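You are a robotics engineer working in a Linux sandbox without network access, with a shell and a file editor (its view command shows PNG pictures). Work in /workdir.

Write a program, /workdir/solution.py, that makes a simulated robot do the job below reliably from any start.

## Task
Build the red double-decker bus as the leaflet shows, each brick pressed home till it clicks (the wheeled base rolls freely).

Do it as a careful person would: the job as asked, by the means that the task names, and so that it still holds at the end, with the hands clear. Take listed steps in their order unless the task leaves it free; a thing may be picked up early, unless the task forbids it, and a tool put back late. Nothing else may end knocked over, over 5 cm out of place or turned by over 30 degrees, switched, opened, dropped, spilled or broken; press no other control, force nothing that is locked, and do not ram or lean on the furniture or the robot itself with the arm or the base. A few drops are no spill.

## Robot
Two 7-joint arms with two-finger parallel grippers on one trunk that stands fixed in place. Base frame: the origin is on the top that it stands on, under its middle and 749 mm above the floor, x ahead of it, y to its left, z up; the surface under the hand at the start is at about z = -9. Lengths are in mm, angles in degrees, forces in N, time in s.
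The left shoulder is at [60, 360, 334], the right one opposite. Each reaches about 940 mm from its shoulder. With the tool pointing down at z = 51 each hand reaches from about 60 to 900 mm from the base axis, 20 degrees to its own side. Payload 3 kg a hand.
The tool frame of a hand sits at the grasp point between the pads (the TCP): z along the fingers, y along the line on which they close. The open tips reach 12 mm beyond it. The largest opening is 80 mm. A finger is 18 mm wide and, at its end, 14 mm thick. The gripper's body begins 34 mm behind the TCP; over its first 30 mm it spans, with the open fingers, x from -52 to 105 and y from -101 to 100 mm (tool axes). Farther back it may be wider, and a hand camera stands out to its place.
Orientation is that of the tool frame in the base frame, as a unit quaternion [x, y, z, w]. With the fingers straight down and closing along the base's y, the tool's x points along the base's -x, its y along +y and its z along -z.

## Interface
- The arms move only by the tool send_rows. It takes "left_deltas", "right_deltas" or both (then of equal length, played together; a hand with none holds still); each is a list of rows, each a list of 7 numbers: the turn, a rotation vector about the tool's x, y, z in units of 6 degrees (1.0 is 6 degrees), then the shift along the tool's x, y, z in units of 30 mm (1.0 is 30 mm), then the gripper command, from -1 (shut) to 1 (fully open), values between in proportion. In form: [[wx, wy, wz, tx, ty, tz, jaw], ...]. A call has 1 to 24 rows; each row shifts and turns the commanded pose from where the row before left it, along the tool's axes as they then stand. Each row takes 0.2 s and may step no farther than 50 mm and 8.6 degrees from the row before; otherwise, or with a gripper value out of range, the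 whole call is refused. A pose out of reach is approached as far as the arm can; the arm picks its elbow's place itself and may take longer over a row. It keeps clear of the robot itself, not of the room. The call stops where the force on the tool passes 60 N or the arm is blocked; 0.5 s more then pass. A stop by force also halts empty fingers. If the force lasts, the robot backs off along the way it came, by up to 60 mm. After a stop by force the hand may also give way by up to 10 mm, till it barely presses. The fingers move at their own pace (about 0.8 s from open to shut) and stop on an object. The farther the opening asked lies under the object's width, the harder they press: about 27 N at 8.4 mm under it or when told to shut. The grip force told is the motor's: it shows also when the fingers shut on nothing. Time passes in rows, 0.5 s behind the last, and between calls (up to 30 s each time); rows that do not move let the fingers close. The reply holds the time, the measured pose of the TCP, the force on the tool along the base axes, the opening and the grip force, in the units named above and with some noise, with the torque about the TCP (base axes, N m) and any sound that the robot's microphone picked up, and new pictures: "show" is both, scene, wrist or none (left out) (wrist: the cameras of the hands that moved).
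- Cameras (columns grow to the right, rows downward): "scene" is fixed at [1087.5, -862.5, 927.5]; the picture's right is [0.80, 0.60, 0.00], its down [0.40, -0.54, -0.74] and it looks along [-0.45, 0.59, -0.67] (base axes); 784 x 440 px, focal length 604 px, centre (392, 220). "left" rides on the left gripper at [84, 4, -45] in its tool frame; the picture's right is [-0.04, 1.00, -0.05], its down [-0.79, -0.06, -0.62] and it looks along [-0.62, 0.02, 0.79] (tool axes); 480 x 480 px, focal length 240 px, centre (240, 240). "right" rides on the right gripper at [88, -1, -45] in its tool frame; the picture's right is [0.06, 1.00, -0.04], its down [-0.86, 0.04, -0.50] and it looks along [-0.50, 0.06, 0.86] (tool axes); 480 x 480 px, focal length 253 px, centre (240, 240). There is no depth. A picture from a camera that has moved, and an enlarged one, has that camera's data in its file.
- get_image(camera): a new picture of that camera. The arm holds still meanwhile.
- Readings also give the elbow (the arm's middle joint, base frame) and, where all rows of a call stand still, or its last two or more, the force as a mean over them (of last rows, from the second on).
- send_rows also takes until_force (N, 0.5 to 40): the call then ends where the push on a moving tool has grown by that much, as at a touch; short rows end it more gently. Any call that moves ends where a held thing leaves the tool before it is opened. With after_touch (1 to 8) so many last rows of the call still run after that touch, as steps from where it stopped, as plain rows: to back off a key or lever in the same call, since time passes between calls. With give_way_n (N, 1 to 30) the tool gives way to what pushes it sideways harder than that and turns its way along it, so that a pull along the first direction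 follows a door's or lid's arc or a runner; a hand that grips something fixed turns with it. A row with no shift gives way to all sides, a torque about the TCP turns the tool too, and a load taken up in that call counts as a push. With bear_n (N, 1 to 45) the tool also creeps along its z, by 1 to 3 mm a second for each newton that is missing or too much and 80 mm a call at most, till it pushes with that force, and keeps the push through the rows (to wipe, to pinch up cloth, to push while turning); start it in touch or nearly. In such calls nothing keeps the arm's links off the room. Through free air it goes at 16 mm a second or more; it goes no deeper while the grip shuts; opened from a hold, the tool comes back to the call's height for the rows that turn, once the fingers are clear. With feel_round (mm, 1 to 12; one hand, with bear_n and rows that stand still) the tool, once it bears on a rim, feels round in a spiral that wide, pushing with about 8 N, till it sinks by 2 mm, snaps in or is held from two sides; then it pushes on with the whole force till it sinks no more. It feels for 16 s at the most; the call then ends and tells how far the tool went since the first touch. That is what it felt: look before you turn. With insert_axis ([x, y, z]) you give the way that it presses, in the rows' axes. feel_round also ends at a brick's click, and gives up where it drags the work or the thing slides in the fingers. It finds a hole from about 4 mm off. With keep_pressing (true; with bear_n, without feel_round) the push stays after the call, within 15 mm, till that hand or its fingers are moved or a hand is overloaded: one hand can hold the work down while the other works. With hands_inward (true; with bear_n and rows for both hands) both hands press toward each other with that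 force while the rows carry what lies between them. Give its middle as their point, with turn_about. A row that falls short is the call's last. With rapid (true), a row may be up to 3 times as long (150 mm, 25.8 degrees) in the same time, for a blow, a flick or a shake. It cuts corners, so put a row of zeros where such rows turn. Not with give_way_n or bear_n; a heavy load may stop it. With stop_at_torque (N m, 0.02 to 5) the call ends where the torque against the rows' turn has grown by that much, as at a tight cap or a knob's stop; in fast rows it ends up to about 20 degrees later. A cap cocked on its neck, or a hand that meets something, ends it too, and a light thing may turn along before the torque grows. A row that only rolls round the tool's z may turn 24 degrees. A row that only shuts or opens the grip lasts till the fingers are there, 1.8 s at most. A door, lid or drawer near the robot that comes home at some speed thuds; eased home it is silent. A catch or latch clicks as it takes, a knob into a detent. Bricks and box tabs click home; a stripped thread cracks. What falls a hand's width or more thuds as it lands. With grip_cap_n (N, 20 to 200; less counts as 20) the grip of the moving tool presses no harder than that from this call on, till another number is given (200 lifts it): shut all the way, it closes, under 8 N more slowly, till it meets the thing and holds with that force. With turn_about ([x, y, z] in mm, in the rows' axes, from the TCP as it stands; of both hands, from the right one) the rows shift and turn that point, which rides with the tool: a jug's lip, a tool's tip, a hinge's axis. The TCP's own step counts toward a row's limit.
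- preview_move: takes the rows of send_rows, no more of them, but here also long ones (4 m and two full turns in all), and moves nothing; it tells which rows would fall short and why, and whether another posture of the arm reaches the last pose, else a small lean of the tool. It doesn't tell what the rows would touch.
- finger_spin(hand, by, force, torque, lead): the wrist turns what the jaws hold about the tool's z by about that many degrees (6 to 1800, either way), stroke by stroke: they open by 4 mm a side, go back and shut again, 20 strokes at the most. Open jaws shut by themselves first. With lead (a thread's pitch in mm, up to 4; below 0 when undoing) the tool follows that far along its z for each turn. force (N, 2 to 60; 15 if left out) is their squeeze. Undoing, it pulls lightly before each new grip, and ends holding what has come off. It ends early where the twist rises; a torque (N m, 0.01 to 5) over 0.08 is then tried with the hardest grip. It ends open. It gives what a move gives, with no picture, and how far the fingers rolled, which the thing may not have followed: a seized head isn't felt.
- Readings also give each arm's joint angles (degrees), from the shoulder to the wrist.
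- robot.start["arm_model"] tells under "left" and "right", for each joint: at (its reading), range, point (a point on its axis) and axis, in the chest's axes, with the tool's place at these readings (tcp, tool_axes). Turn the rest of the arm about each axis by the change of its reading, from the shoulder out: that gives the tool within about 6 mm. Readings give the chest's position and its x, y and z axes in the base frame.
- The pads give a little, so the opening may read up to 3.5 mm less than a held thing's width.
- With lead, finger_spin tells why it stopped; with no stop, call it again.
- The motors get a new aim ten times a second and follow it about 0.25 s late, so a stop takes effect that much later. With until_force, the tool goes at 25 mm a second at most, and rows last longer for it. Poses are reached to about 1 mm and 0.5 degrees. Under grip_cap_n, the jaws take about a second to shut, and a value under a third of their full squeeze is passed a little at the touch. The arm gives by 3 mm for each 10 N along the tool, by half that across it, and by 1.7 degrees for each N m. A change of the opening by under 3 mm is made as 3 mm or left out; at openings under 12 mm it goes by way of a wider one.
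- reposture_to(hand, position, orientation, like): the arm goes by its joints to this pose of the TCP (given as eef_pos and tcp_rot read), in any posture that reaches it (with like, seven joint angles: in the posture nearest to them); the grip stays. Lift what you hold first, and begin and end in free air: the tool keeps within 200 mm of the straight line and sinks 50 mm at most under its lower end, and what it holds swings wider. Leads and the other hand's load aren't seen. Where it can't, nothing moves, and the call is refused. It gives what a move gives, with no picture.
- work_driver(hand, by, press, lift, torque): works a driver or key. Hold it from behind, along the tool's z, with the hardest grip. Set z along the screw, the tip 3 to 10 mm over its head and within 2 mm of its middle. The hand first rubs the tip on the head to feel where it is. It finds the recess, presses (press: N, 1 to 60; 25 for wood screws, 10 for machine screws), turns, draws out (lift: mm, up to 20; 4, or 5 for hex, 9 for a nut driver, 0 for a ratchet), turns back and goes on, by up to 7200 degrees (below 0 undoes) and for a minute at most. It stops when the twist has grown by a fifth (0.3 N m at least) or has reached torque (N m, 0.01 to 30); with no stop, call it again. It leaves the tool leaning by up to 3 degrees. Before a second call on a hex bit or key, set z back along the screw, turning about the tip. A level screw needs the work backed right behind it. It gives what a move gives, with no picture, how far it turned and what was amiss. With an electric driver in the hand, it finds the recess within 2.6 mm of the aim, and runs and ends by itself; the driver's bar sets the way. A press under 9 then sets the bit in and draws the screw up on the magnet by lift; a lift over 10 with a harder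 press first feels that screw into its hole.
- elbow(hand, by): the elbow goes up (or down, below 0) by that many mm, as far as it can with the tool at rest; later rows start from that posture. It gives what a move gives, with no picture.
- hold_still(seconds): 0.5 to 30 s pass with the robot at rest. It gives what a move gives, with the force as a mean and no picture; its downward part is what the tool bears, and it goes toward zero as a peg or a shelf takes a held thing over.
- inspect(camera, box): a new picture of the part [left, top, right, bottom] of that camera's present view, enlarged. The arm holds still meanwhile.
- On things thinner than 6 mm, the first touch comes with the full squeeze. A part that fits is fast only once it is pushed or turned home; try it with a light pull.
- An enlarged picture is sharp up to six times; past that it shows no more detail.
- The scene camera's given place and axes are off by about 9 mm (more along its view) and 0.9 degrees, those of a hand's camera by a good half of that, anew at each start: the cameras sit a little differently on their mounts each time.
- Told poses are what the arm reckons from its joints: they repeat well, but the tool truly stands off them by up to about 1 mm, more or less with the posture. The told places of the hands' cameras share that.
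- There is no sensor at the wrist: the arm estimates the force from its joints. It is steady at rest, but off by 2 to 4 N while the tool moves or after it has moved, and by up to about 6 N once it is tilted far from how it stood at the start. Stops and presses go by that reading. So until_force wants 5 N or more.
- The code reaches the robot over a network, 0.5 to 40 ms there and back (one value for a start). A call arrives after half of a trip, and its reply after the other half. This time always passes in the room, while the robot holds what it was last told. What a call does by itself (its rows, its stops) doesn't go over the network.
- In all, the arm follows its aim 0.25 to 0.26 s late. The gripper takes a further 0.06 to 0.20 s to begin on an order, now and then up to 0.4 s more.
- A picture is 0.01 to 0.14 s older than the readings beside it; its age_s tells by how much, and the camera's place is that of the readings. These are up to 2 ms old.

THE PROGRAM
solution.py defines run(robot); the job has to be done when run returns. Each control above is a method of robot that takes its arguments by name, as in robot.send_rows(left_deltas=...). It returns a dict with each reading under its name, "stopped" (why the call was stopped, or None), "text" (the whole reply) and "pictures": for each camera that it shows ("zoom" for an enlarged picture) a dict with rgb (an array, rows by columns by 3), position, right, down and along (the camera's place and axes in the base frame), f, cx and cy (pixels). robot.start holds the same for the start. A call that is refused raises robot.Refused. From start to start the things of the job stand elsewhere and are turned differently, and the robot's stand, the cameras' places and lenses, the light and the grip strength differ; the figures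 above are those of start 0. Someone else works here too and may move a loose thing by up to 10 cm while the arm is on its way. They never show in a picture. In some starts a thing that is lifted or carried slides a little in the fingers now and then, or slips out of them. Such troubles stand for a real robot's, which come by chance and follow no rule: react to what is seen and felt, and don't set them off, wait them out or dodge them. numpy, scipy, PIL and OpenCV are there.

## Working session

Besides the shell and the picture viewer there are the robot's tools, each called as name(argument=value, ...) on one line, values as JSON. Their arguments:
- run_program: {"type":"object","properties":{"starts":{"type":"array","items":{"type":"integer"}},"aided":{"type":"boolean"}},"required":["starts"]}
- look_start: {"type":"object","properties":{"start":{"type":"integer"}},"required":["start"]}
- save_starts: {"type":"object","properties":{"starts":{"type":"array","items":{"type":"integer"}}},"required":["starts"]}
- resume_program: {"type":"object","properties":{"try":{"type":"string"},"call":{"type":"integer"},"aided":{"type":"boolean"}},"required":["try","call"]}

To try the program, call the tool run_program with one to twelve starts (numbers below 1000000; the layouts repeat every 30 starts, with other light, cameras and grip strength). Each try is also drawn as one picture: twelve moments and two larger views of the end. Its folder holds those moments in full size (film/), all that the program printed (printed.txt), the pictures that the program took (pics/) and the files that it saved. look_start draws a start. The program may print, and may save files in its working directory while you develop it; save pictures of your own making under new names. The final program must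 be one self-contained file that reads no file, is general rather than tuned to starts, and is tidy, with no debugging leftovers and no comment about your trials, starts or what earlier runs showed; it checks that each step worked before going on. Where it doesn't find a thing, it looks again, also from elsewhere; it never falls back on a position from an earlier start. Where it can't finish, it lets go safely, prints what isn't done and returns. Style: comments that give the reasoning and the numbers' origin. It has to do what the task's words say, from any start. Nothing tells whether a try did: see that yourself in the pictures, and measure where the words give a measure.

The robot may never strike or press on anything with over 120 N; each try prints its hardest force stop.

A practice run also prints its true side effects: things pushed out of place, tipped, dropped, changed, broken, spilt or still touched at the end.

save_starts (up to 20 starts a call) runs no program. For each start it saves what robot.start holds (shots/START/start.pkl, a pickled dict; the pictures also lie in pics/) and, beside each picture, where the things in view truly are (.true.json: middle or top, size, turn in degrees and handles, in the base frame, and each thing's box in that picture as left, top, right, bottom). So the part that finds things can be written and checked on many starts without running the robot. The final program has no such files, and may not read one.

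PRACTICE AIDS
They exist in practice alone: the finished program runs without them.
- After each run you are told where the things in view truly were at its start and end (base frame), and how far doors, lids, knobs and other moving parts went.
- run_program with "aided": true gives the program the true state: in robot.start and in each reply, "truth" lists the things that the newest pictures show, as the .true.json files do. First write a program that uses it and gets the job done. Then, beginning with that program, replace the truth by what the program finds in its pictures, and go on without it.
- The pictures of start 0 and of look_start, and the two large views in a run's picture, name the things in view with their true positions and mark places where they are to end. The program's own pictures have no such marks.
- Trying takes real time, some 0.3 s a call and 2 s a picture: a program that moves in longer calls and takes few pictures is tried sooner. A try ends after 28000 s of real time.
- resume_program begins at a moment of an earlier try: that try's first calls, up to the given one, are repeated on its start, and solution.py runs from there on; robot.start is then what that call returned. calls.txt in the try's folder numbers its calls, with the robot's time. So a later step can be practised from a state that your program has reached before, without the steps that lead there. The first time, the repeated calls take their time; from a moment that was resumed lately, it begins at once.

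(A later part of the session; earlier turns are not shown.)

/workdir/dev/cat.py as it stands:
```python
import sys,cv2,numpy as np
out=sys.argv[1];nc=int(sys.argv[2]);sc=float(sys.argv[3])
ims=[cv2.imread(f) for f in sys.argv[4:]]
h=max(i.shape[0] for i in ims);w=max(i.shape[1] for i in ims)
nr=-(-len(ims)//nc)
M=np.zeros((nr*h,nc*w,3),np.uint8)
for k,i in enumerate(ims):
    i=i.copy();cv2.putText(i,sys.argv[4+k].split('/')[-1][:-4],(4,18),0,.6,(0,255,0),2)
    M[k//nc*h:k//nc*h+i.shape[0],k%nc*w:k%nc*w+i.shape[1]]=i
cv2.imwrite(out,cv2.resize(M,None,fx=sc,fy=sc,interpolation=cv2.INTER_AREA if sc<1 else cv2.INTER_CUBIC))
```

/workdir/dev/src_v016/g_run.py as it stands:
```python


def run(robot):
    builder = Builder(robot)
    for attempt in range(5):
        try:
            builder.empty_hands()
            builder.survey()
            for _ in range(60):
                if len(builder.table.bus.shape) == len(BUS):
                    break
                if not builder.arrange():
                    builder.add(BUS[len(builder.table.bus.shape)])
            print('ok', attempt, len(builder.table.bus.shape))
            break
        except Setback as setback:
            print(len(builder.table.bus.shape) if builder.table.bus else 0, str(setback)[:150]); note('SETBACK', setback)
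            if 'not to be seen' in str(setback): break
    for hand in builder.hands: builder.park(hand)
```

```bash
cd /workdir/dev; cat src/d_hand.py src/g_run.py
```

```text
# ---------------------------------------------------------------- the hands
DOWN = np.diag([-1.0, 1.0, -1.0])
TIP = 12.5             # the fingertips reach this far beyond the TCP
FULL_OPENING = 80.0
# From shoulder to wrist the arm's model gives 205 mm when folded and 720 mm when stretched.
FOLDED, STRETCHED = 213.0, 708.0
WRIST_BACK, WRIST_ASIDE = 207.0, 88.0   # from the TCP to the wrist, by the same model
# The last joint turns 164 degrees either way; the rest is left for the elbow's swing.
ROLL_RANGE = 148.0
WRIST = Box(frame(), np.array([-60, -90, -60]), np.array([60, 90, 45]))   # its housing, in its own frame
ZOOM = 4               # from high above the mat, a stud is then some 20 pixels across


class Setback(Exception):
    """A step went wrong in a way that a fresh look and another try may mend."""


def view_of(picture):
    axes = Rotation.from_matrix(np.c_[picture["right"], picture["down"], picture["along"]]).as_matrix()
    return View(np.asarray(picture["rgb"]), frame(picture["position"], axes),
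                picture["f"], (picture["cx"], picture["cy"]))


def pointing_down(position, yaw, lean=0.0):
    """A tool pose. At yaw 0 the camera is on the robot's side; lean turns its view further down."""
    return frame(position, turn(0, 0, yaw) @ turn(0, lean, 0) @ DOWN)


def fingers(opening):
    """Both fingers in the tool's frame: the tips, and the shanks that slant outward above them."""
    sections = (([-9.5, opening / 2, -9], [9.5, opening / 2 + 14, TIP]),
                ([-10.5, opening / 2 + 2, -18], [10.5, opening / 2 + 20, -9]),
                ([-10.5, opening / 2 + 2, -34], [10.5, opening / 2 + 28, -18]))
    return [Box(frame(axes=turn(0, 0, yaw)), np.array(low), np.array(high))
            for low, high in sections for yaw in (0, 180)]


class Hand:
    """One arm with its gripper and camera."""

    def __init__(self, robot, side):
        self.robot, self.side, self.reply = robot, side, robot.start
        self.shoulder = np.add(robot.start["chest position"], robot.start["arm_model"][side]["point"][0])
        self.outward = np.sign(self.shoulder[1])
        self.opening = FULL_OPENING   # as asked
        self.load = None              # the held thing, with its pose in the tool's frame
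        self.lens = view_of(robot.start["pictures"][side])
        self.told_mount = inverse(self.pose) @ self.lens.camera
        self.mount = self.told_mount  # the camera in the tool's frame
        self.calibrated = False
        self.aim = self.pose          # where the motors are taken to aim; rows count from there
        self.bus_level = None         # the height at which this hand last saw the bus stand

    def reading(self, name):
        return np.array(self.reply[f"{self.side}_{name}"], float)

    @property
    def pose(self):
        return frame(self.reading("eef_pos"), Rotation.from_quat(self.reading("tcp_rot")).as_matrix())

    def heard_click(self):
        return "click" in str(self.reply.get("heard"))

    def body(self):
        """The hand behind the fingers, in the tool's frame: gripper, plug, camera and wrist."""
        camera = self.mount[:3, 3]
        spans = (([-33, -102, -110], [33, 102, -34]), ([-53, -30, -110], [0, 30, -34]),
                 (camera + [-60, -28, -60], camera + [28, 28, 16]), ([-75, -75, -260], [75, 75, -105]))
        return [Box(frame(), np.array(low), np.array(high)) for low, high in spans]

    def roll(self, poses):
        """For each tool pose: about how far the last joint stands from the middle of its range."""
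        bearing = heading((poses[:, :3, 3] - self.shoulder).T)
        return wrap(heading(poses[:, :3, 1].T) - 90 - bearing + 45 * self.outward)

    def wrists(self, poses):
        """For each tool pose: the frame of the wrist, with x away from the shoulder and z as the tool's."""
        along = poses[:, :3, 2]
        behind = poses[:, :3, 3] - WRIST_BACK * along
        across = unit(np.cross(along, behind - self.shoulder))
        wrists = poses.copy()
        wrists[:, :3, 0], wrists[:, :3, 1] = np.cross(across, along), across
        wrists[:, :3, 3] = behind - WRIST_ASIDE * wrists[:, :3, 0]
        return wrists

    def reaches(self, poses, spare=0.0):
        """For each tool pose: do the joints allow it, and the way straight up from it?"""
        wrist = self.wrists(poses)[:, :3, 3] - self.shoulder
        # The wrist bends far enough to point the fingers back at the shoulder, but only some
        # 25 degrees away from it. Pointing them sideways uses up part of the last joint's range.
        away = unit(wrist * [1, 1, 0])
        forward, sideways = (away * poses[:, :3, 2]).sum(axis=1), abs(np.cross(away, poses[:, :3, 2])[:, 2])
        return ((np.linalg.norm(wrist[:, :2], axis=1) > FOLDED + spare)
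                & (np.linalg.norm(wrist, axis=1) < STRETCHED - spare)
                & (forward < 0.45) & (sideways < 0.7) & (abs(self.roll(poses)) < ROLL_RANGE - 60 * sideways))

    def follow(self, poses, pace=45.0, rest=1, **options):
        """Moves through the poses at pace mm a row, then rests for some rows. Returns why it stopped, if it did."""
        rows = []
        for goal in poses:
            step = twist_between(self.aim, goal)
            # A row turns by 8.6 degrees at most, and counts in units of 6 degrees and 30 mm.
            count = int(max(np.linalg.norm(step[:3]) / pace, np.linalg.norm(step[3:]) / 8.4)) + 1
            rows += [np.r_[step[3:] / 6, step[:3] @ turn(*step[3:] * k / count) / 30] / count for k in range(count)]
            self.aim = goal
        rows = [[*map(float, row), float(2 * self.opening / FULL_OPENING - 1)] for row in rows + [np.zeros(6)] * rest]
        try:
            for first in range(0, len(rows), 24):
                self.reply = self.robot.send_rows(**{f"{self.side}_deltas": rows[first:first + 24]}, **options)
                if self.reply.get('heard'): note('      heard', self.reply['heard'], self.reply['time'])  #DEV
                if self.load and self.reading("opening") < PLATE / 2:
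                    kind, self.load = self.load.kind, None
                    note('      SLIP', self.reply['time'], self.reading('eef_pos'))  #DEV
                    raise Setback(f"the {kind} slipped out of the fingers")
                if self.reply["stopped"]:
                    note('      stopped', self.reply['time'], self.reply['stopped'][:110], self.reading('eef_pos'), self.reading('wrist_force'), self.reading('opening'))  #DEV
                    return self.reply["stopped"]
            return None
        finally:
            # A small miss is mostly chance, and only a share of it is mended by the next move.
            miss = twist_between(self.aim, self.pose)
            chance = not self.reply["stopped"] and np.linalg.norm(miss) < 2
            self.aim = twisted(self.aim, miss * (0.4 if chance else 1))

    def straighten(self):
        """Swings the elbow back above the line from shoulder to wrist, while the tool stays put.

        Left to itself the elbow wanders sideways from move to move, towards the furniture.
        It comes back in steps of 25 degrees, on which the tool strays by less than 10 mm."""
        pose, joints = self.aim, self.reading("joint angles")
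        upright = joints * [0, np.cos(np.radians(joints[2])), 0, 1, 0, 1, 0]
        upright[0] = -self.outward * heading(self.wrists(pose[None])[0, :3, 3] - self.shoulder)
        upright[6] = self.outward * self.roll(pose[None])[0] - 45
        steps = int((abs(joints[2]) + 12) // 25)
        for step in range(1, steps + 1):
            try:
                self.reply = self.robot.reposture_to(
                    hand=self.side, position=pose[:3, 3].tolist(),
                    orientation=Rotation.from_matrix(pose[:3, :3]).as_quat().tolist(),
                    like=(joints + (upright - joints) * step / steps).tolist())
            except self.robot.Refused:
                note('   straighten refused', traceback.format_exc()[-200:])  #DEV
                return
        if steps: note('   straighten', joints.round(), self.reading('joint angles').round(), twist_between(pose, self.pose))  #DEV

    def set_opening(self, opening):
        self.opening = min(opening, FULL_OPENING)
        self.follow([], rest=2)

    def corrected(self, told):
        """A view of this hand's camera with the calibrated mount in place of the told one."""
        tool = told.camera @ inverse(self.told_mount)
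        return View(told.rgb, tool @ self.mount, told.f, told.centre, told.blockers)

    def picture(self, box=None):
        """A new picture, or an enlarged part of it, with the camera's pose as told."""
        if box is None:
            view = view_of(self.robot.get_image(camera=self.side)["pictures"][self.side])
        else:
            view = view_of(self.robot.inspect(camera=self.side, box=[int(edge) for edge in box])["pictures"]["zoom"])
        tool = view.camera @ inverse(self.told_mount)
        view.blockers = [Box(tool @ box.pose, box.low, box.high).grown(1) for box in fingers(self.reading("opening"))]
        return view

    def pixels_of(self, points):
        """Where the points fall in a plain picture taken from here, drawn in to its border."""
        view = View(self.lens.rgb, self.pose @ self.mount, self.lens.f, self.lens.centre)
        return np.clip(view.project(points), 0, view.size - 1).astype(int)

    def look(self, box):
        """A view that is enlarged as far as still shows the box; beyond six times nothing is gained."""
        pixels = self.pixels_of(box.corners())
        side = int(max(np.ptp(pixels, axis=0).max(), self.lens.size[0] / 6))
        corner = np.clip((pixels.min(axis=0) + pixels.max(axis=0) - side) // 2, 0, self.lens.size - side)
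        return self.corrected(self.picture([*corner, *(corner + side)]))

    def panorama(self, box):
        """A plain picture, and a large one in which the box is covered with enlarged tiles; both as told."""
        wide = self.picture()
        large = cv2.resize(wide.rgb, None, fx=ZOOM, fy=ZOOM, interpolation=cv2.INTER_CUBIC)
        pixels, size = self.pixels_of(box.grid(20)), wide.size[0]
        side = size // ZOOM
        first = np.minimum(pixels.min(axis=0), size - (np.ptp(pixels, axis=0) // side + 1) * side)
        for corner in np.unique(first + (pixels - first) // side * side, axis=0):
            left, top = ZOOM * corner
            tile = self.picture([*corner, *(corner + side)])
            large[top:top + size, left:left + size] = cv2.resize(tile.rgb, (size, size))
        return wide, View(large, wide.camera, ZOOM * wide.f, ZOOM * wide.centre, wide.blockers)


def run(robot):
    builder, setbacks = Builder(robot), Counter()
    # After any setback all is found afresh; eight of them without a new part end the attempt.
    while builder.built < len(BUS) and setbacks[builder.built] < 8:
        try:
            builder.build()
        except (Setback, robot.Refused) as trouble:
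            setbacks[builder.built] += 1
            print(f"Setback: {trouble}")
            note('SETBACK', builder.built, trouble)  #DEV
            if sum(setbacks.values()) > 7: break  #DEV
    for step in (builder.empty_hands, *(partial(builder.park, hand) for hand in builder.hands)):
        try:
            step()
        except (Setback, robot.Refused) as trouble:
            print(f"Setback: {trouble}")
    if builder.built < len(BUS):
        print("Not done. Still to be built in:", ", ".join(str(block.kind) for block in BUS[builder.built:]))
    else:
        print("The bus is built.")
```

```bash
cd /workdir/dev; sed -n 255,385p src/f_job.py
```

```text
            actual = identify(view, thing)
            if actual is not thing:
                note('   REALLY', actual.kind)  #DEV
                thing.shape, thing.pose = actual.shape, actual.pose
                return None
        if table.bed_of(thing) is not None:
            pose = levelled(thing.pose, thing.foot[2])
            table.shift_heights(thing.foot[2] - table.bed_of(thing))
            thing.pose = pose
        takes = table.takes(thing, plain, [hand])
        if not takes:
            return None
        grip = takes[0][1]
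        hand.opening = grip.opening
        # A last look from just above: someone may have moved the thing in the meantime.
        hover = max(thing.summit()[2], table.level + LOOSE_HEIGHT) + TIP + 10
        self.travel(hand, raised(grip.pose, hover - grip.pose[2, 3]))
        found = match(self.look_at(hand, thing, 5), thing, [1, 1, 0.5, 1, 1, 1], [5, 5, 1, 2, 2, 5], 200)
        change = twist_between(thing.pose, found.pose)
        note('   hover', hand.side, 'yaw', grip.yaw, 'lean', 180 - tilt_of(grip.pose), 'open', grip.opening, 'cost', grip.cost, 'mark', found.mark, change)  #DEV
        if not found.good or abs(change[:3]).max() > 3 or abs(change[3:]).max() > 4:
            raise Setback(f"the {thing.kind} isn't where it was")
        goal = frame([*(found.pose - thing.pose)[:2, 3], 0]) @ grip.pose
        thing.pose = found.pose
        # A plate is so thin that the ground beside it has to be felt.
        probe = 4.0 * (thing.kind.height == PLATE and tilt_of(thing.pose) < 45)
        short = self.lower(hand, *(raised(goal, height) for height in np.arange(2, -probe - 1, -2))) - probe
        if short > 2:
            raise Setback(f"the fingers met something beside the {thing.kind}")
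        if probe:
            hand.follow([raised(goal, max(short + SOLE_GAP, -1))])
        hand.set_opening(0)
        note('   shut short', short, 'z', hand.pose[2, 3] - table.level, 'err', hand.pose[:3, 3] - goal[:3, 3], hand.reading('opening'), hand.reading('grasp_force'), hand.reading('wrist_force'), hand.reply['time'])  #DEV
        if not -4 < hand.reading("opening") - grip.span < 3:
            raise Setback(f"the fingers didn't close on the {thing.kind}")
        # The pads have turned the thing square to them about the tool's z, and centred it between them.
        pose = inverse(hand.pose) @ thing.pose
        if thing.kind.studs == 2 and abs(pose[1, 0]) > 0.5:
            pose = twisted(pose, [0, 0, 0, 0, 0, 90])
        closing = np.round(pose[1, :3])
        pose = frame(axes=turn(0, 0, 90 - heading(pose[:3, :3] @ closing))) @ pose
        pose[1, 3] += place(inverse(pose), (TIP - 5) * UP) @ closing
        hand.load = thing.at(pose)
        if thing in table.parts:
            table.parts.remove(thing)
        return hand

    def check_load(self, hand):
        """Measures how the held thing sits in the fingers."""
        load = hand.load
        view = hand.look(load.at(hand.pose @ load.pose).hull().grown(4))
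        tool = view.camera @ inverse(hand.mount)
        held = load.at(tool @ load.pose)
        # The flat pads leave it free only to slide along them and to swing about the line between them.
        closing = abs(load.pose[1, :3])
        freedom = np.r_[1 - closing, closing]
        found = match(view, held, 0.4 + freedom, 0.4 + 5 * freedom, 200)
        if found.mark < 0.7:
            found = best_of([found, locate(view, held, 0.6 + 5 * freedom, 0.6 + 15 * freedom)])
        if not found.good:
            # What was taken at a slant may also have rolled.
            found = locate(view, held, [3, 3, 3, 6, 6, 6], [9, 9, 9, 15, 15, 15])
        note('   load mark', found.mark, twist_between(held.pose, found.pose), 'sd', np.sqrt(np.diag(found.covariance)))  #DEV
        if not found.good:
            raise Setback(f"the {load.kind} isn't to be seen in the fingers")
        load.pose = inverse(tool) @ found.pose

    def let_go(self, hand):
        hand.load = None
        hand.set_opening(hand.reading("opening") + 2 * FINGER_PLAY)

    def put_down(self, hand, pose):
        """Sets the held thing on the mat at the pose. Returns it, or None if it had to be left to topple there."""
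        tipped = release(hand, hand.load)[0]
        goal = pose @ tipped @ inverse(hand.load.pose)
        # A hand that has to lean far travels upright, and only then swings in under its wrist.
        under_wrist = np.r_[place(goal, -WRIST_BACK / 2 * UP)[:2], self.table.level + 130]
        upright = [pointing_down(under_wrist, heading(goal[:, 1]) - 90)] * int(tilt_of(goal) < 140)
        for waypoint in upright + [raised(goal, LOOSE_HEIGHT + 10)]:
            self.travel(hand, waypoint)
        short = self.lower(hand, raised(goal, 1), raised(goal, -0.5))
        thing = hand.load.at(levelled(hand.pose @ hand.load.pose, self.table.level))
        note('   put', thing.kind, thing.foot, heading(thing.pose[:, 0]), 'tipped', tilt_of(tipped), 'lean', 180 - tilt_of(goal), 'short', short, hand.reading('wrist_force'), hand.reading('joint angles'))  #DEV
        self.let_go(hand)
        for waypoint in upright:
            self.travel(hand, waypoint)
        if short > 4:
            raise Setback(f"the {thing.kind} met something as it was put down")
        return thing if tilt_of(tipped) < 15 else None

    def move_part(self, part, obstacles):
        """Lays the part flat at a place where it can be taken for building in spite of the obstacles."""
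        note('MOVE', part.kind, part.foot, max(h.reply['time'] for h in self.hands))  #DEV
        hand = self.pick(part, plain=False)
        if hand:
            if resting(part)[0][2, 3] > self.table.level + DECK - 3 and not self.comes_free(hand):
                self.let_go(hand)
                raise Setback(f"the {part.kind} sticks to the bus where it doesn't belong")
            self.travel(hand, raised(hand.pose, STANDOFF))
            self.check_load(hand)
            if self.missing():
                obstacles = obstacles + [part.hull().grown(40)]   # a missing part may have lain under it
            part = self.put_down(hand, self.table.spot_for(hand, obstacles))
            if part:
                self.table.parts.append(part)
            else:
                self.survey()

    def move_bus(self, site):
        table = self.table
        note('MOVE BUS', table.bus.foot, site[:3, 3], heading(site[:, 0]))  #DEV
        hand = self.pick(table.bus, plain=False)
        if hand:
            table.carried, table.bus.pose = table.bus, hand.pose @ hand.load.pose
            self.travel(hand, raised(hand.pose, STANDOFF))
            self.check_load(hand)
            sites = np.array([site, site @ frame(axes=turn(0, 0, 180))])
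            tools = sites @ inverse(hand.load.pose)
            cost = abs(hand.roll(tools) - hand.roll(hand.pose[None])) + 360 * ~hand.reaches(tools)
            self.put_down(hand, sites[cost.argmin()])
            table.bus.pose, table.carried, self.site = sites[cost.argmin()], None, None
            self.examine(hand, table.bus)

    def arrange(self):
        """Moves one thing so that the bus stands well and leaves room to take each part. False if nothing needs it."""
        table, bus = self.table, self.table.bus
        stands_well = tilt_of(bus.pose) <= 3 and table.suit_building(bus.pose[None], 0)[0]
        if self.site is None and not (self.sited and stands_well):
            self.site, self.sited = table.best_site(self.stuck()), True
            note('SITE', self.site[:3, 3], heading(self.site[:, 0]), 'from', bus.foot, heading(bus.pose[:, 0]))  #DEV
            if np.allclose(self.site, bus.pose):
```

```bash
cd /workdir/runs/030_start840017; ls; grep -n "" log.txt | cut -c1-190 | grep -v "press \|stage\|cal \|^[0-9]*:    [a-z]* [0-9]" | sed -n 1,200p | awk 'NR>20' | head -130
```

```text
calls.txt
film
film.png
log.txt
pics
printed.txt
solution.py
survey1.pkl
survey10.pkl
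survey11.pkl
survey12.pkl
survey13.pkl
survey14.pkl
survey2.pkl
survey3.pkl
survey4.pkl
survey5.pkl
survey6.pkl
survey7.pkl
survey8.pkl
survey9.pkl
65:   load mark 0.86 [ 0.   -0.09  0.29 -0.1  -0.17 -0.11] sd [0.14 0.03 0.08 0.14 0.12 0.17]
66:   put black 2x2 brick [ 630.85 -463.68    4.59] -150.79 tipped 0.0 lean 0.21 short 1.22 [-0.2  1.3  2.5] [ -6.5  36.1  -3.4 118.4   4.5  25.8 -42.7]
67:MOVE BUS [ 444.75 -168.32    3.67] [ 451.04 -172.35    5.07] 89.1
68:   straighten [  2.   5.  24. 151.  -6.  24. -92.] [ 20.   5.   6. 151.  -2.  24. -95.] [0.2  0.16 0.8  0.1  0.18 0.04]
69:   examine right black 2x10 base mark 0.74 change [ 1.55  3.48  1.13 -0.05 -0.53 -0.05] z 0.21 tilt 0.44
70:   hover right yaw 0 lean 0.0 open 40.6 cost -7.25 mark 0.73 [-0.84 -0.04  0.55  0.18 -0.2   0.  ]
71:   shut short -0.1 z 34.6 err [0.33 0.08 0.1 ] 30.7 65.9 [-1.5  0.4  2.8] 156.9
72:   load mark 0.71 [ 0.16  0.04  0.41 -0.01 -0.12 -0.03] sd [0.05 0.04 0.05 0.18 0.05 0.04]
73:      stopped 163.2 stopped in row 8 (right hand): the force on the tool changed by as much as was asked; the commanded pose now l [ 451.3 -172.6   39.4] [-1.   1.  -0.1] 30.7
74:   put black 2x10 base [ 451.23 -172.43    4.8 ] 89.0 tipped 0.0 lean 0.18 short 1.19 [-1.   1.  -0.2] [ 29.5  19.7  -2.9 148.2   4.7  12.1 -66.9]
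75:   straighten [ 46.   5. -19. 150.   3.  24.  24.] [ 26.   5.  -1. 150.  -1.  24.  27.] [ 0.22 -0.23  0.17  0.14 -0.21 -0.11]
76:   examine right black 2x10 base mark 0.71 change [ 0.37 -0.47  0.02 -0.3  -0.13 -0.13] z 0.29 tilt 0.33
77:ADD 1 red 2x4 brick [554.01  23.04   4.8 ] 170.0 cpu 58.13
78:   examine left red 2x4 brick mark 0.9 change [-0.1  -0.67 -0.2  -0.03  0.14  0.11] z -0.2 tilt 0.15
79:   hover left yaw 180 lean 0.0 open 40.6 cost -7.25 mark 0.9 [-0.06  0.03  0.25  0.    0.09  0.01]
80:   shut short -0.4 z 18.7 err [ 0.56 -0.07 -0.3 ] 30.7 65.8 [0.4 1.3 1.4] 184.1
81:   load mark 0.86 [-0.03  0.14  0.23  0.1   0.04  0.22] sd [0.12 0.02 0.07 0.11 0.07 0.07]
82:   bus mark 0.77 [-0.58  0.32 -0.01  0.3   0.2   0.52] sd [0.04 0.04 0.13 0.19 0.16 0.07] [ 65.  44. -10.  90.   9.  46. -40.]
91:      heard click 196.6
93:   pressed 0 0 click True True [ 0.76  0.11 -0.24  0.09  0.2  -0.09] [0.8 0.  0.3]
94:   straighten [ 79.  36. -29. 101.  22.  48.  40.] [ 54.  32.  -0. 102.   0.  46.  53.] [ 0.23  0.11 -0.13 -0.05 -0.07  0.15]
95:   examine left black 2x10 base mark 0.72 change [ 0.72 -0.18 -0.2  -0.05  0.02  0.02] z 0.08 tilt 0.1
96:   marks 0.79 0.65
97:   CHECK True [0.   0.42 0.77 0.18 0.15 0.06]
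98:ADD 2 red 2x4 brick [407.93  46.16   4.6 ] 203.9 cpu 61.03
99:   examine left red 2x4 brick mark 0.9 change [-4.86 -0.04  0.09 -0.   -0.12  0.7 ] z 0.09 tilt 0.12
100:   hover left yaw 180 lean 0.0 open 40.6 cost -7.25 mark 0.9 [-0.39  0.39 -0.01  0.1   0.09  0.04]
101:   shut short -0.99 z 18.01 err [ 0.06 -0.24 -0.99] 30.7 66.5 [-0.1 -0.2 -0.5] 218.6
102:   load mark 0.86 [-0.61  0.12  0.33 -0.02  0.11  0.04] sd [0.12 0.02 0.06 0.11 0.07 0.06]
103:   bus mark 0.75 [ 0.08  0.11  0.46  0.16  0.2  -0.11] sd [0.1  0.15 0.24 0.19 0.18 0.14] [ 43.  36.  10. 105. -10.  40. -32.]
110:      heard click 228.8
112:   pressed 0 0 click True True [ 0.35  0.1  -0.64 -0.16 -0.16  0.1 ] [0.4 0.3 0. ]
113:   straighten [  27.   37.   30.  101.  -23.   49. -113.] [  52.   33.    2.  102.   -2.   46. -126.] [-0.06 -0.5  -0.38  0.18 -0.   -0.03]
114:   examine left black 2x10 base mark 0.75 change [ 0.65 -0.03  0.06 -0.32 -0.    0.11] z 0.15 tilt 0.32
115:   marks 0.77 0.75
116:   CHECK True [ 0.31 -0.15  0.12 -0.54 -0.28 -0.12]
117:ADD 3 yellow 2x2 brick [ 564.78 -249.81    4.69] 236.1 cpu 63.96
118:   examine right yellow 2x2 brick mark 0.94 change [ 0.41 -0.43  0.47 -0.09  0.37 -0.03] z 0.47 tilt 0.38
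119:   hover right yaw 0 lean 0.0 open 40.6 cost -7.25 mark 0.95 [ 0.53  0.17  0.18 -0.03 -0.3  -0.06]
120:   shut short -0.06 z 19.04 err [0.28 0.05 0.04] 30.7 66.1 [-0.9  1.7  0.1] 257.1
121:   load mark 0.88 [ 0.13  0.    0.14 -0.01  0.22 -0.13] sd [0.14 0.03 0.08 0.14 0.11 0.16]
122:   bus mark 0.82 [ 0.45  0.25  0.06 -0.01  0.07 -0.6 ] sd [0.04 0.03 0.11 0.16 0.1  0.05] [ 14.  14.  17. 144. -12.  23. -48.]
131:   pressed 0 0 click False False [ 0.6  -0.46 -4.35 -0.11  0.08  0.2 ] [-0.6  1.6  1.6]
132:   free? 0.83 [-2.13  0.14 -0.06 -0.   -0.19  0.04]
133:   examine right black 2x10 base mark 0.72 change [-2.11 -1.32  0.08 -0.42  0.01  0.01] z 0.1 tilt 0.47
134:   load mark 0.89 [-0.21  0.03  0.1   0.12 -0.19 -0.07] sd [0.14 0.03 0.08 0.14 0.11 0.17]
135:   bus mark 0.82 [-0.22  0.83  0.1   0.42 -0.03 -0.01] sd [0.03 0.03 0.11 0.16 0.09 0.05] [ 16.  14.  15. 144. -11.  22. -48.]
140:      heard click 286.4
142:   pressed 0 0 click True True [ 0.14  0.43 -0.26 -0.38  0.07 -0.13] [1.6 1.6 1.2]
143:      heard pop 288.4
144:   examine right black 2x10 base mark 0.15 change [-45.92  -6.89  -3.14  14.87 -10.45   0.46] z -2.98 tilt 18.16
145:SETBACK 3 the black 2x10 base isn't where it was
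146:      heard click, thud 300.0
147:mat [ 548.81 -231.23    5.16] 14.09 [170.16 350.35   0.  ] 0.7 board [ 334.66 -291.48   -3.84] 9.08 0.81
148:   find_bus 0.71 [ 402.12 -202.08    0.16] -160.31 4.18 was [ 450.84 -173.16    5.35]
163:mat [ 547.96 -230.97    5.16] 14.04 [170.02 350.05   0.  ] 0.7 board [ 334.58 -290.45   -3.84] 9.09 0.81
164:   find_bus 0.63 [ 403.09 -201.91   -0.5 ] -160.32 4.02 was [ 402.12 -202.08    0.16]
179:   hunt yellow 2x2 brick still missing 1 (array([ 629.71, -465.46,    5.16]), np.float64(0.0))
180:   straighten [ 24.   7.  14.  90.   6. 101.  25.] [ 32.   7.   5.  90.   7. 101.  24.] [ 0.25  0.06 -0.3  -0.01 -0.1   0.03]
181:mat [ 548.12 -230.39    5.16] 14.1 [169.87 349.71   0.  ] 0.7 board [ 334.84 -290.2    -3.84] 9.28 0.79
182:   find_bus 0.7 [ 400.93 -202.84    0.24] 19.64 3.97 was [ 403.09 -201.91   -0.5 ]
197:   hunt yellow 2x2 brick still missing 0 (array([ 458.96, -181.44,   37.61]), np.float64(4.329837256893483))
198:   examine right black 2x10 base mark 0.73 change [ 0.14  0.13  0.73  0.43 -0.01  0.06] z -4.18 tilt 3.96
199:   examine right black 2x10 base mark 0.75 change [ 0.12  0.08  0.1   0.12  0.03 -0.01] z -4.07 tilt 3.93
200:   marks 0.8 0.72
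201:   CHECK False [-0.04 -0.93  1.34  0.01 -0.45 -0.36]
208:   examine right black 2x10 base mark 0.74 change [ 9.09 -0.07 -0.49 -0.02 -0.84 -0.55] z -4.41 tilt 3.96
209:   marks 0.82 0.61
210:   CHECK False [ 0.69 -1.12  1.79 -0.17 -2.15 -1.22]
221:   examine right black 2x10 base mark 0.74 change [ 2.    0.36 -0.68 -0.2  -2.44 -1.35] z -4.18 tilt 3.98
222:   marks 0.81 0.6
223:   CHECK False [ 0.57 -1.32  2.19 -0.17 -2.15 -1.07]
234:SETBACK 3 the yellow 2x2 brick didn't click home
235:   straighten [ 13.  11. -14.  85.  -3. 103. -15.] [  6.  11.  -6.  85.  -4. 104. -14.] [-0.09  0.33  0.3   0.04 -0.09  0.12]
236:mat [ 548.6  -231.44    5.16] 14.04 [170.19 350.4    0.  ] 0.7 board [ 334.59 -289.01   -3.84] 9.41 0.8
237:   find_bus 0.69 [ 411.33 -199.03   -0.61] 19.98 4.01 was [ 406.43 -200.72    1.86]
252:mat [ 548.7  -230.2     5.16] 14.12 [169.96 349.91   0.  ] 0.7 board [ 334.42 -290.68   -3.84] 9.11 0.82
253:   find_bus 0.72 [ 410.15 -198.59    0.96] 19.91 4.33 was [ 411.33 -199.03   -0.61]
268:   hunt yellow 2x2 brick still missing 0 (array([ 467.75, -177.69,   38.09]), np.float64(4.140062487457131))
269:   examine right black 2x10 base mark 0.74 change [-1.73 -0.4  -0.05  0.08  0.32 -0.06] z -4.38 tilt 4.01
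270:   examine right black 2x10 base mark 0.75 change [-0.   -0.29  0.01  0.04  0.03 -0.02] z -4.37 tilt 3.99
271:   marks 0.82 0.67
272:   CHECK False [ 0.21 -1.24  1.9  -0.12 -1.19 -0.67]
280:   examine right black 2x10 base mark 0.75 change [ 2.56  0.11  0.11 -0.08 -1.58 -0.94] z -4.14 tilt 3.94
281:   marks 0.81 0.62
282:   CHECK False [ 0.55 -2.06  3.47  0.01 -2.15 -1.22]
283:SITE [ 433.58 -175.88    5.16] 104.12 from [ 407.44 -199.87    0.54] 21.28
284:MOVE yellow 2x2 brick [ 467.5  -178.64   37.56] 556.1
285:   examine right yellow 2x2 brick mark 0.97 change [ 0.52  0.22 -0.49 -0.19 -0.22 -0.22] z 31.94 tilt 3.76
286:   hover right yaw 0 lean 3.76 open 40.6 cost -7.25 mark 0.91 [ 0.25  0.1  -0.09  0.2  -0.56 -0.01]
287:   shut short -0.35 z 50.54 err [-0.85 -0.48 -0.35] 30.7 65.7 [-1.3  1.7 -0.4] 573.1
288:   free? 0.82 [ 2.69  0.83  5.76  0.07 -2.93 -1.48]
289:SETBACK 3 the yellow 2x2 brick sticks to the bus where it doesn't belong
290:   straighten [ 41.  11. -14.  84.   7. 104.  13.] [ 30.  11.  -2.  84.   6. 104.  15.] [-0.22  0.14 -0.28 -0.02 -0.11 -0.11]
291:   straighten [ 13.  11. -14.  85.  -3. 104. -15.] [  2.  11.  -1.  85.  -4. 104. -14.] [-0.09  0.36 -0.02 -0.04  0.05  0.04]
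292:mat [ 548.55 -231.65    5.16] 14.05 [170.14 350.31   0.  ] 0.7 board [ 334.21 -291.03   -3.84] 9.14 0.79
293:   find_bus 0.72 [ 410.19 -199.32    0.69] 19.69 4.14 was [ 407.44 -199.87    0.54]
308:mat [ 548.9  -230.27    5.16] 14.12 [169.99 349.98   0.  ] 0.7 board [ 334.41 -290.68   -3.84] 9.14 0.81
309:   find_bus 0.72 [ 410.67 -198.87    0.44] 19.68 4.17 was [ 410.19 -199.32    0.69]
324:   hunt yellow 2x2 brick still missing 0 (array([ 468.62, -177.99,   38.35]), np.float64(4.198888059758243))
325:   examine right black 2x10 base mark 0.74 change [-1.06 -0.4   0.9   0.09 -0.09 -0.17] z -3.9 tilt 4.26
326:   examine right black 2x10 base mark 0.75 change [-0.21  0.19 -0.46  0.02  0.27  0.13] z -4.37 tilt 3.99
327:   marks 0.81 0.71
328:   CHECK False [-0.01 -0.99  1.51  0.08 -0.71 -0.4 ]
336:   examine right black 2x10 base mark 0.74 change [-1.21 -0.42  0.16  0.06 -0.89 -0.57] z -4.61 tilt 3.95
337:   marks 0.81 0.68
338:   CHECK False [ 0.17 -1.35  2.01 -0.03 -1.1  -0.67]
346:   examine right black 2x10 base mark 0.74 change [ 1.46 -0.27  0.44  0.02 -1.38 -0.83] z -4.41 tilt 3.96
347:   marks 0.8 0.61
348:   CHECK False [ 0.4  -1.43  2.25 -0.18 -2.   -1.09]
356:SETBACK 3 the yellow 2x2 brick didn't click home
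357:mat [ 548.54 -230.79    5.16] 14.04 [170.04 350.08   0.  ] 0.7 board [ 334.53 -289.29   -3.84] 9.37 0.8
358:   find_bus 0.72 [ 409.15 -199.74    0.41] 19.8 4.08 was [ 406.1  -201.24    1.21]
373:mat [ 548.86 -230.61    5.16] 14.1 [170.02 350.04   0.  ] 0.71 board [ 334.79 -291.49   -3.84] 9.0 0.81
374:   find_bus 0.62 [ 410.6  -200.47    2.47] 20.38 2.67 was [ 409.15 -199.74    0.41]
389:   hunt yellow 2x2 brick still missing 0 (array([ 467.34, -178.34,   38.38]), np.float64(4.2254807831063115))
390:   examine right black 2x10 base mark 0.73 change [-1.86  0.91 -1.14  0.17 -1.74 -0.82] z -3.92 tilt 4.4
391:   examine right black 2x10 base mark 0.74 change [-0.47  0.07 -0.55 -0.01  0.44  0.18] z -4.51 tilt 3.96
392:   marks 0.81 0.64
393:   CHECK False [ 0.43 -1.73  2.93 -0.02 -1.83 -1.03]
401:   examine right black 2x10 base mark 0.75 change [ 3.16 -0.35  0.13 -0.1  -2.24 -1.31] z -4.58 tilt 3.97
402:   marks 0.81 0.62
403:   CHECK False [ 0.54 -1.29  1.99 -0.15 -2.04 -1.16]
411:   examine right black 2x10 base mark 0.74 change [ 2.72  0.31 -0.51 -0.13 -2.28 -1.3 ] z -4.46 tilt 3.99
412:   marks 0.81 0.69
413:   CHECK False [ 0.16 -1.35  2.06  0.08 -1.08 -0.63]
421:SETBACK 3 the yellow 2x2 brick didn't click home
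422:mat [ 548.75 -231.22    5.16] 14.14 [170.08 350.17   0.  ] 0.7 board [ 334.6  -291.53   -3.84] 9.12 0.8
423:   find_bus 0.73 [ 411.88 -198.89    0.25] 19.65 4.05 was [ 408.61 -199.83    0.27]
438:mat [ 548.46 -231.2     5.16] 13.93 [170.12 350.25   0.  ] 0.7 board [ 334.02 -291.48   -3.84] 9.07 0.84
```

```bash
cd /workdir/runs/030_start840017; grep -n "" calls.txt | sed -n 1,5p | cut -c1-300; grep -n "28[0-9]\.\|29[0-9]\.\|30[0-9]\." calls.txt | cut -c1-420 | head -50; ls pics | sed -n 60,100p | tr '\n' ' '; sed -n 131,146p log.txt | cut -c1-200
```

```text
1:1 6.4 s send_rows
2:2 9.7 s send_rows
3:3 10.8 s reposture_to
4:4 10.9 s get_image
5:5 10.9 s inspect
159:159 280.4 s send_rows
160:160 280.4 s inspect
161:161 280.5 s inspect
162:162 282.3 s send_rows
163:163 283.5 s send_rows
164:164 284.2 s send_rows
165:165 284.9 s send_rows
166:166 285.7 s send_rows
167:167 286.4 s send_rows
168:168 287.3 s send_rows
169:169 288.4 s send_rows
170:170 292.0 s send_rows
171:171 292.0 s inspect
172:172 300.0 s send_rows
173:173 300.0 s get_image
174:174 300.0 s inspect
175:175 300.1 s inspect
176:176 300.1 s inspect
177:177 300.1 s inspect
178:178 300.1 s inspect
179:179 300.2 s inspect
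180:180 303.3 s send_rows
181:181 303.4 s get_image
182:182 303.4 s inspect
183:183 303.4 s inspect
184:184 303.4 s inspect
185:185 303.5 s inspect
186:186 303.5 s inspect
187:187 303.5 s inspect
188:188 303.6 s inspect
189:189 303.6 s inspect
878:878 1280.4 s send_rows
879:879 1281.2 s send_rows
880:880 1282.3 s send_rows
881:881 1283.8 s send_rows
882:882 1287.4 s send_rows
883:883 1289.0 s reposture_to
884:884 1290.5 s reposture_to
885:885 1290.6 s inspect
886:886 1298.3 s send_rows
887:887 1299.1 s send_rows
888:888 1300.5 s reposture_to
889:889 1300.5 s inspect
890:890 1302.4 s send_rows
891:891 1302.4 s inspect
892:892 1305.5 s send_rows
893:893 1306.2 s send_rows
894:894 1307.1 s send_rows
895:895 1308.2 s send_rows
064_zoom.png 071_zoom.json 071_zoom.png 074_zoom.json 074_zoom.png 078_zoom.json 078_zoom.png 086_zoom.json 086_zoom.png 088_zoom.json 088_zoom.png 092_zoom.json 092_zoom.png 1011_zoom.json 1011_zoom.png 1013_zoom.json 1013_zoom.png 1015_zoom.json 1015_zoom.png 1019_zoom.json 1019_zoom.png 101_zoom.json 101_zoom.png 1020_zoom.json 1020_zoom.png 1033_zoom.json 1033_zoom.png 1036_zoom.json 1036_zoom.png 1038_zoom.json 1038_zoom.png 1042_zoom.json 1042_zoom.png 1043_zoom.json 1043_zoom.png 104_zoom.json 104_zoom.png 1059_zoom.json 1059_zoom.png 1063_zoom.json 1063_zoom.png    pressed 0 0 click False False [ 0.6  -0.46 -4.35 -0.11  0.08  0.2 ] [-0.6  1.6  1.6]
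   free? 0.83 [-2.13  0.14 -0.06 -0.   -0.19  0.04]
   examine right black 2x10 base mark 0.72 change [-2.11 -1.32  0.08 -0.42  0.01  0.01] z 0.1 tilt 0.47
   load mark 0.89 [-0.21  0.03  0.1   0.12 -0.19 -0.07] sd [0.14 0.03 0.08 0.14 0.11 0.17]
   bus mark 0.82 [-0.22  0.83  0.1   0.42 -0.03 -0.01] sd [0.03 0.03 0.11 0.16 0.09 0.05] [ 16.  14.  15. 144. -11.  22. -48.]
     stage [ 0.27 -0.21 -5.96 -0.38  0.23 -0.14] away -2.2
     press [0.46 0.37 3.56] h 3.56 F [ 0.3 -0.1  0.7] lead [-0.43 -0.41 -0.  ] [-0.35  0.28 -0.06]
     press [0.66 0.37 2.96] h 2.96 F [-2.  -0.6  6.4] lead [-0.97 -0.72 -1.8 ] [-0.26  0.16 -0.1 ]
     press [ 0.46 -0.13  2.56] h 2.56 F [ 2.5 -0.7  7.9] lead [-2.15 -0.97 -3.8 ] [-0.21  0.13 -0.11]
      heard click 286.4
     press [-0.24 -0.03  0.26] h 0.26 F [ 5.1 -0.6  7.7] lead [-2.12 -1.44 -3.9 ] [-0.16  0.22 -0.11]
   pressed 0 0 click True True [ 0.14  0.43 -0.26 -0.38  0.07 -0.13] [1.6 1.6 1.2]
      heard pop 288.4
   examine right black 2x10 base mark 0.15 change [-45.92  -6.89  -3.14  14.87 -10.45   0.46] z -2.98 tilt 18.16
SETBACK 3 the black 2x10 base isn't where it was
      heard click, thud 300.0
```

```bash
cd /workdir/dev; P=../runs/030_start840017/pics; python cat.py o.png 4 0.8 $P/185_zoom.png $P/186_zoom.png $P/197_zoom.png $P/199_right.png
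```

```text
(no output)
```

View /workdir/dev/o.png

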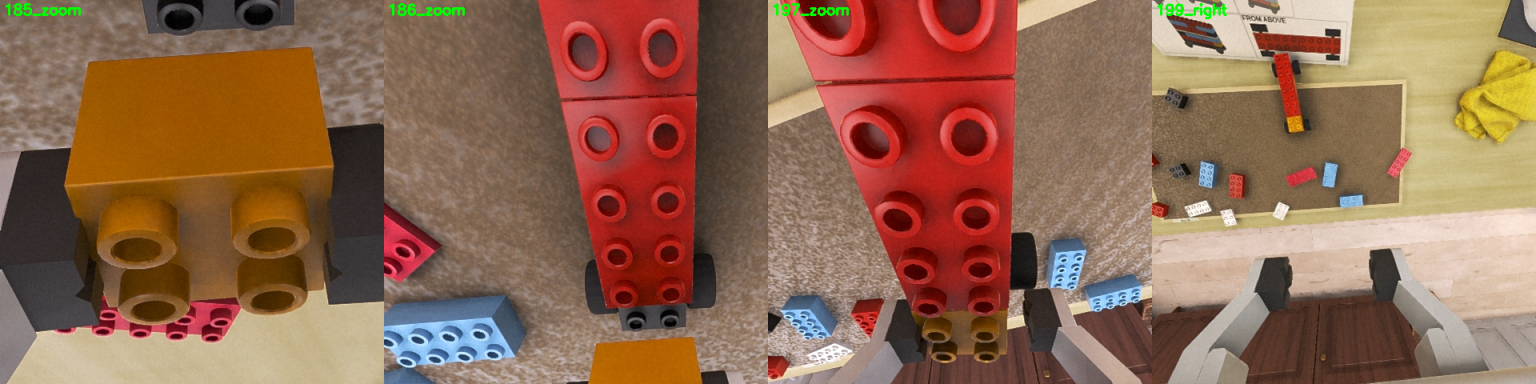

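```bash
cd /workdir/dev; sed -n 1,120p src/a_head.py; cat mkres.py; cat build.sh
```

```text
"""Builds the double-decker bus of the leaflet from the loose bricks on the mat.

The hand cameras find the parts by fitting their edges, after each camera has been checked on one
of them. What lies awkwardly is moved first. Then, in the leaflet's order, each part is taken,
measured in the fingers together with the bus below it, pressed till it clicks, and looked at from
the side. When something slips or has been moved, everything is found afresh.

Lengths are in mm, angles in degrees and forces in N.
"""
from collections import Counter
from dataclasses import dataclass
from functools import lru_cache, partial
from itertools import product
from typing import NamedTuple

import cv2
import numpy as np
from scipy.optimize import least_squares
from scipy.spatial.transform import Rotation

import pickle, time, traceback  #DEV
np.set_printoptions(precision=2, suppress=True, linewidth=200)  #DEV
def note(*a):  #DEV
    with open('log.txt', 'a') as f: print(*[round(float(x), 2) if isinstance(x, (float, np.floating)) else x for x in a], file=f)  #DEV
# ---------------------------------------------------------------- the parts
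# Large toy bricks have twice the measures of the common ones, whose studs lie 8 mm apart and whose
# bricks and plates are 9.6 and 3.2 mm high. The other sizes are measured in enlarged pictures.
PITCH, BRICK, PLATE = 16.0, 19.2, 6.4
PLAY = 0.4   # between neighbouring parts
WIDTH = 2 * PITCH - PLAY
STUD_HEIGHT, STUD_RADIUS, HOLE_RADIUS = 4.15, 4.62, 2.93
WALL, TUBE_RADIUS, BORE_RADIUS = 2.8, 6.6, 4.7   # on a part's underside
DECK, DECK_THICKNESS = 32.0, 10.6                # the base's top above the ground, and its slab
TRACK, WHEEL = 58.0, 30.0                        # the width over the wheels, and their diameter


class Kind(NamedTuple):
    colour: str
    studs: int      # along its length; every part is two studs wide
    height: float   # without the studs

    @property
    def length(self):
        return self.studs * PITCH - PLAY

    def __str__(self):
        noun = {BRICK: "brick", PLATE: "plate", DECK: "base"}[self.height]
        return f"{self.colour} 2x{self.studs} {noun}"


BASE = Kind("black", 10, DECK)
RED2, BLACK2, YELLOW2 = (Kind(colour, 2, BRICK) for colour in ("red", "black", "yellow"))
RED4, BLUE4 = (Kind(colour, 4, BRICK) for colour in ("red", "blue"))
WHITE3, WHITE4, RED5 = Kind("white", 3, PLATE), Kind("white", 4, PLATE), Kind("red", 5, PLATE)

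# Steps 2 to 7 of the leaflet, each a layer read from the rear of the bus to its front.
LEAFLET = (
    (RED4, RED4, YELLOW2),
    (BLACK2, BLUE4, BLUE4),
    (WHITE3, WHITE4, WHITE3),
    (RED4, RED4, BLACK2),
    (BLUE4, RED2, BLUE4),
    (RED5, RED5),
)


class Block(NamedTuple):
    """A part within a shape: x is its middle along the shape, z its underside.

    A shape is a tuple of blocks: a single one for a loose part, more for the bus."""
    kind: Kind
    x: float = 0.0
    z: float = 0.0

    @property
    def top(self):
        return self.z + self.kind.height

    def body(self):
        bottom = self.top - DECK_THICKNESS if self.kind == BASE else self.z + PLAY / 2
        half = self.kind.length / 2
        return (np.array([self.x - half, -WIDTH / 2, bottom]),
                np.array([self.x + half, WIDTH / 2, self.top]))

    def stud_feet(self):
        along = (np.arange(self.kind.studs) - (self.kind.studs - 1) / 2) * PITCH + self.x
        return np.array([[x, y, self.top] for x in along for y in (-PITCH / 2, PITCH / 2)])


def stacked(layers):
    """The base and the layers on it as one shape, in the order of building."""
    blocks = [Block(BASE)]
    for layer in layers:
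        level, rear = blocks[-1].top, -BASE.studs * PITCH / 2
        for kind in layer:
            blocks.append(Block(kind, rear + kind.studs * PITCH / 2, level))
            rear += kind.studs * PITCH
    return tuple(blocks)


BUS = stacked(LEAFLET)


# ---------------------------------------------------------------- geometry
# A pose is a 4x4 matrix. A twist is a shift (mm) followed by a rotation vector (degrees).
UP = np.array([0.0, 0.0, 1.0])


def turn(*vector):
    return Rotation.from_rotvec(vector, degrees=True).as_matrix()


def turn_vector(matrix):
    return Rotation.from_matrix(matrix).as_rotvec(degrees=True)


def frame(position=(0, 0, 0), axes=np.eye(3)):
    pose = np.eye(4)
    pose[:3, :3], pose[:3, 3] = axes, position
    return pose
"""mkres.py SURVEY.pkl [built]: solution.py that resumes with the state of that survey"""
import sys, pickle, glob, numpy as np
p=sys.argv[1];d=pickle.load(open(p,'rb'));n=int(p.split('start')[1].split('/')[0])
s=pickle.load(open(f'/workdir/shots/{n%30}/start.pkl','rb'))
L=lambda a:'np.array(%r)'%np.asarray(a).tolist()
src=''.join(open(f).read() for f in sorted(glob.glob('/workdir/dev/src/*.py')))
built=int(sys.argv[2]) if len(sys.argv)>2 else len(d['bus'][0])
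pre=f'''
class Proxy:
    def __init__(s, r):
        s.r = r; s.start = dict(r.hold_still(seconds=0.5))
        s.start['pictures'] = {{c: r.get_image(camera=c)['pictures'][c] for c in ('scene', 'left', 'right')}}
        s.start['arm_model'] = { {k:{'point':[list(map(float,s['arm_model'][k]['point'][0]))]} for k in ('left','right')} }
    def __getattr__(s, k): return getattr(s.r, k)
def Resumed(robot):
    b = Builder(Proxy(robot)); t = b.table
    t.mat = Box({', '.join(map(L,d['mat']))}); t.board = Box({', '.join(map(L,d['board']))})
    t.bus = Thing(BUS[:{built}], {L(d['bus'][1])}); b.sited = True
    for h, m in zip(b.hands, [{', '.join(map(L,d['mounts']))}]): h.mount, h.calibrated = m, True
    return b
'''
open('/workdir/solution.py','w').write(src.replace('Builder(robot), Counter()','Resumed(robot), Counter()')+pre)
#!/bin/bash
cd /workdir
if [ "$1" = final ]; then cat dev/src/*.py | grep -v '#DEV$' > solution.py; else cat dev/src/*.py > solution.py; fi
python -c "import ast;ast.parse(open('solution.py').read())"; python -m pyflakes solution.py 2>/dev/null; wc -l solution.py
```

```bash
cd /workdir/dev; python -c "
import cv2
a=cv2.imread('../runs/030_start840017/pics/197_zoom.png')
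cv2.imwrite('o.png',cv2.resize(a[260:480,60:420],None,fx=3,fy=3,interpolation=cv2.INTER_CUBIC))"
```

```text
(no output)
```

View /workdir/dev/o.png

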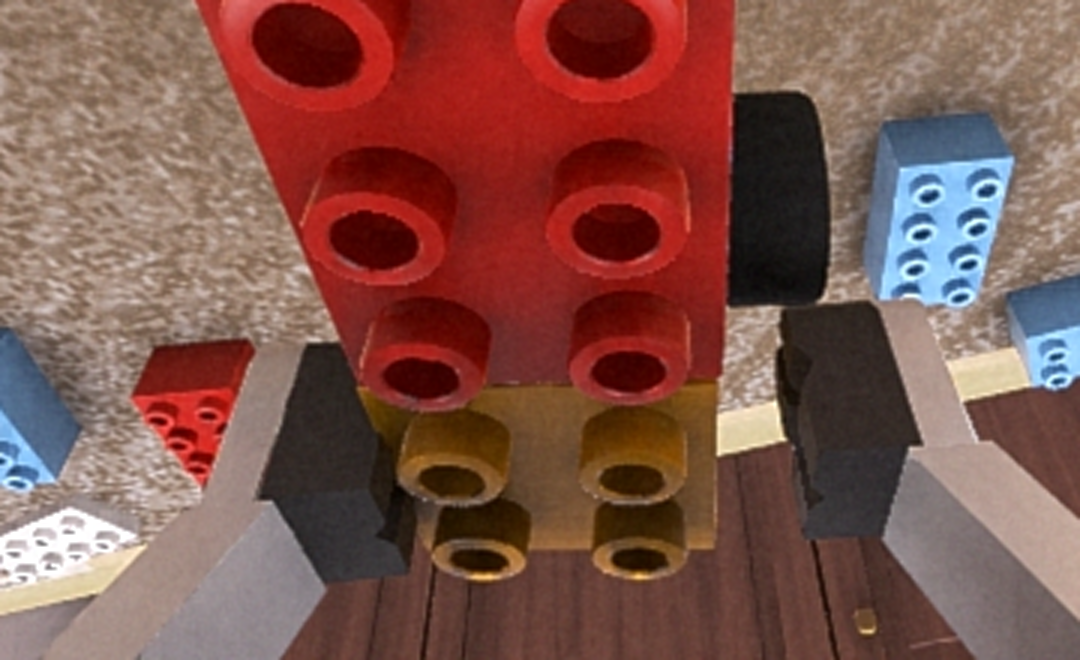

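```bash
cd /workdir/runs; for d in 0[12][0-9]_start* 030_start*; do [ -f $d/log.txt ] || continue; g=$(grep -m1 "shut short" $d/log.txt | sed 's/.*\] \([0-9.]*\) \([0-9.]*\) \[.*/\2/'); p=$(grep -c "heard.*pop" $d/log.txt); f=$(grep -c "CHECK False" $d/log.txt); echo "$g $d pop=$p notclicked=$f"; done | sort -n | awk '{printf "%s | ", $0} NR%3==0{print ""}' | sed 's/_start/_/g; s/pop=0 //g; s/notclicked=0//g'; grep -n "heard.*pop" 030_start840017/log.txt
```

```text
 012_0  |  013_1  |  013_2  | 
 013_29  |  017_11  |  018_0  | 
 018_13  |  020_6  | 21.4 030_210004  | 
21.7 028_316  |  022_25  | 23.0 030_450008 notclicked=1 | 
23.2 029_409 notclicked=1 | 23.7 029_303  | 24.2 028_317 notclicked=1 | 
24.4 028_303 notclicked=4 | 24.7 016_5  | 24.8 021_21 pop=2 notclicked=7 | 
26.8 021_22 pop=1 notclicked=3 | 27.1 016_0  | 27.6 029_403 notclicked=1 | 
28.0 019_15 notclicked=1 | 28.0 028_306  | 28.2 019_14  | 
28.5 022_14  | 29.0 016_11  | 30.1 029_400  | 
30.5 030_720016  | 31.0 028_309 notclicked=1 | 31.3 021_26 notclicked=1 | 
34.0 021_27 notclicked=3 | 36.7 028_315  | 39.9 024_193  | 
40.0 029_401  | 40.6 030_90000  | 40.9 015_1  | 
40.9 024_205  | 41.0 028_310 notclicked=4 | 41.1 014_1  | 
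41.3 029_310  | 41.6 021_20  | 41.9 021_25 notclicked=3 | 
42.3 021_16 notclicked=4 | 42.6 030_600015 notclicked=2 | 42.7 024_185  | 
43.0 024_180  | 43.0 028_304  | 43.1 028_180 notclicked=1 | 
44.1 019_18  | 44.8 029_412  | 46.6 019_9  | 
46.7 024_203  | 47.1 029_402  | 48.6 021_23  | 
48.8 021_10 pop=1 notclicked=12 | 48.8 028_312  | 49.0 019_12  | 
49.1 016_2  | 49.4 019_4 notclicked=1 | 49.4 022_23 notclicked=1 | 
49.5 023_23  | 49.9 021_28  | 50.2 029_404  | 
50.2 030_330006  | 51.6 029_410  | 51.7 024_209 notclicked=1 | 
52.9 030_270005  | 53.0 028_308  | 53.6 016_3  | 
53.8 024_207 notclicked=2 | 54.3 019_3  | 54.7 024_181 notclicked=4 | 
55.9 029_408  | 56.6 024_194  | 57.3 024_182  | 
58.0 029_411 notclicked=1 | 58.3 015_29  | 58.4 014_29  | 
60.7 030_150002  | 62.1 019_17  | 62.1 024_199  | 
63.5 030_390007  | 63.6 030_510009  | 64.2 028_307  | 
64.8 019_6  | 64.8 022_24  | 65.4 021_24  | 
65.8 030_840017 pop=1 notclicked=16 | 66.3 016_13  | 66.3 021_8 notclicked=3 | 
66.5 030_120001 notclicked=1 | 66.9 024_191  | 67.4 019_7  | 
143:      heard pop 288.4
```

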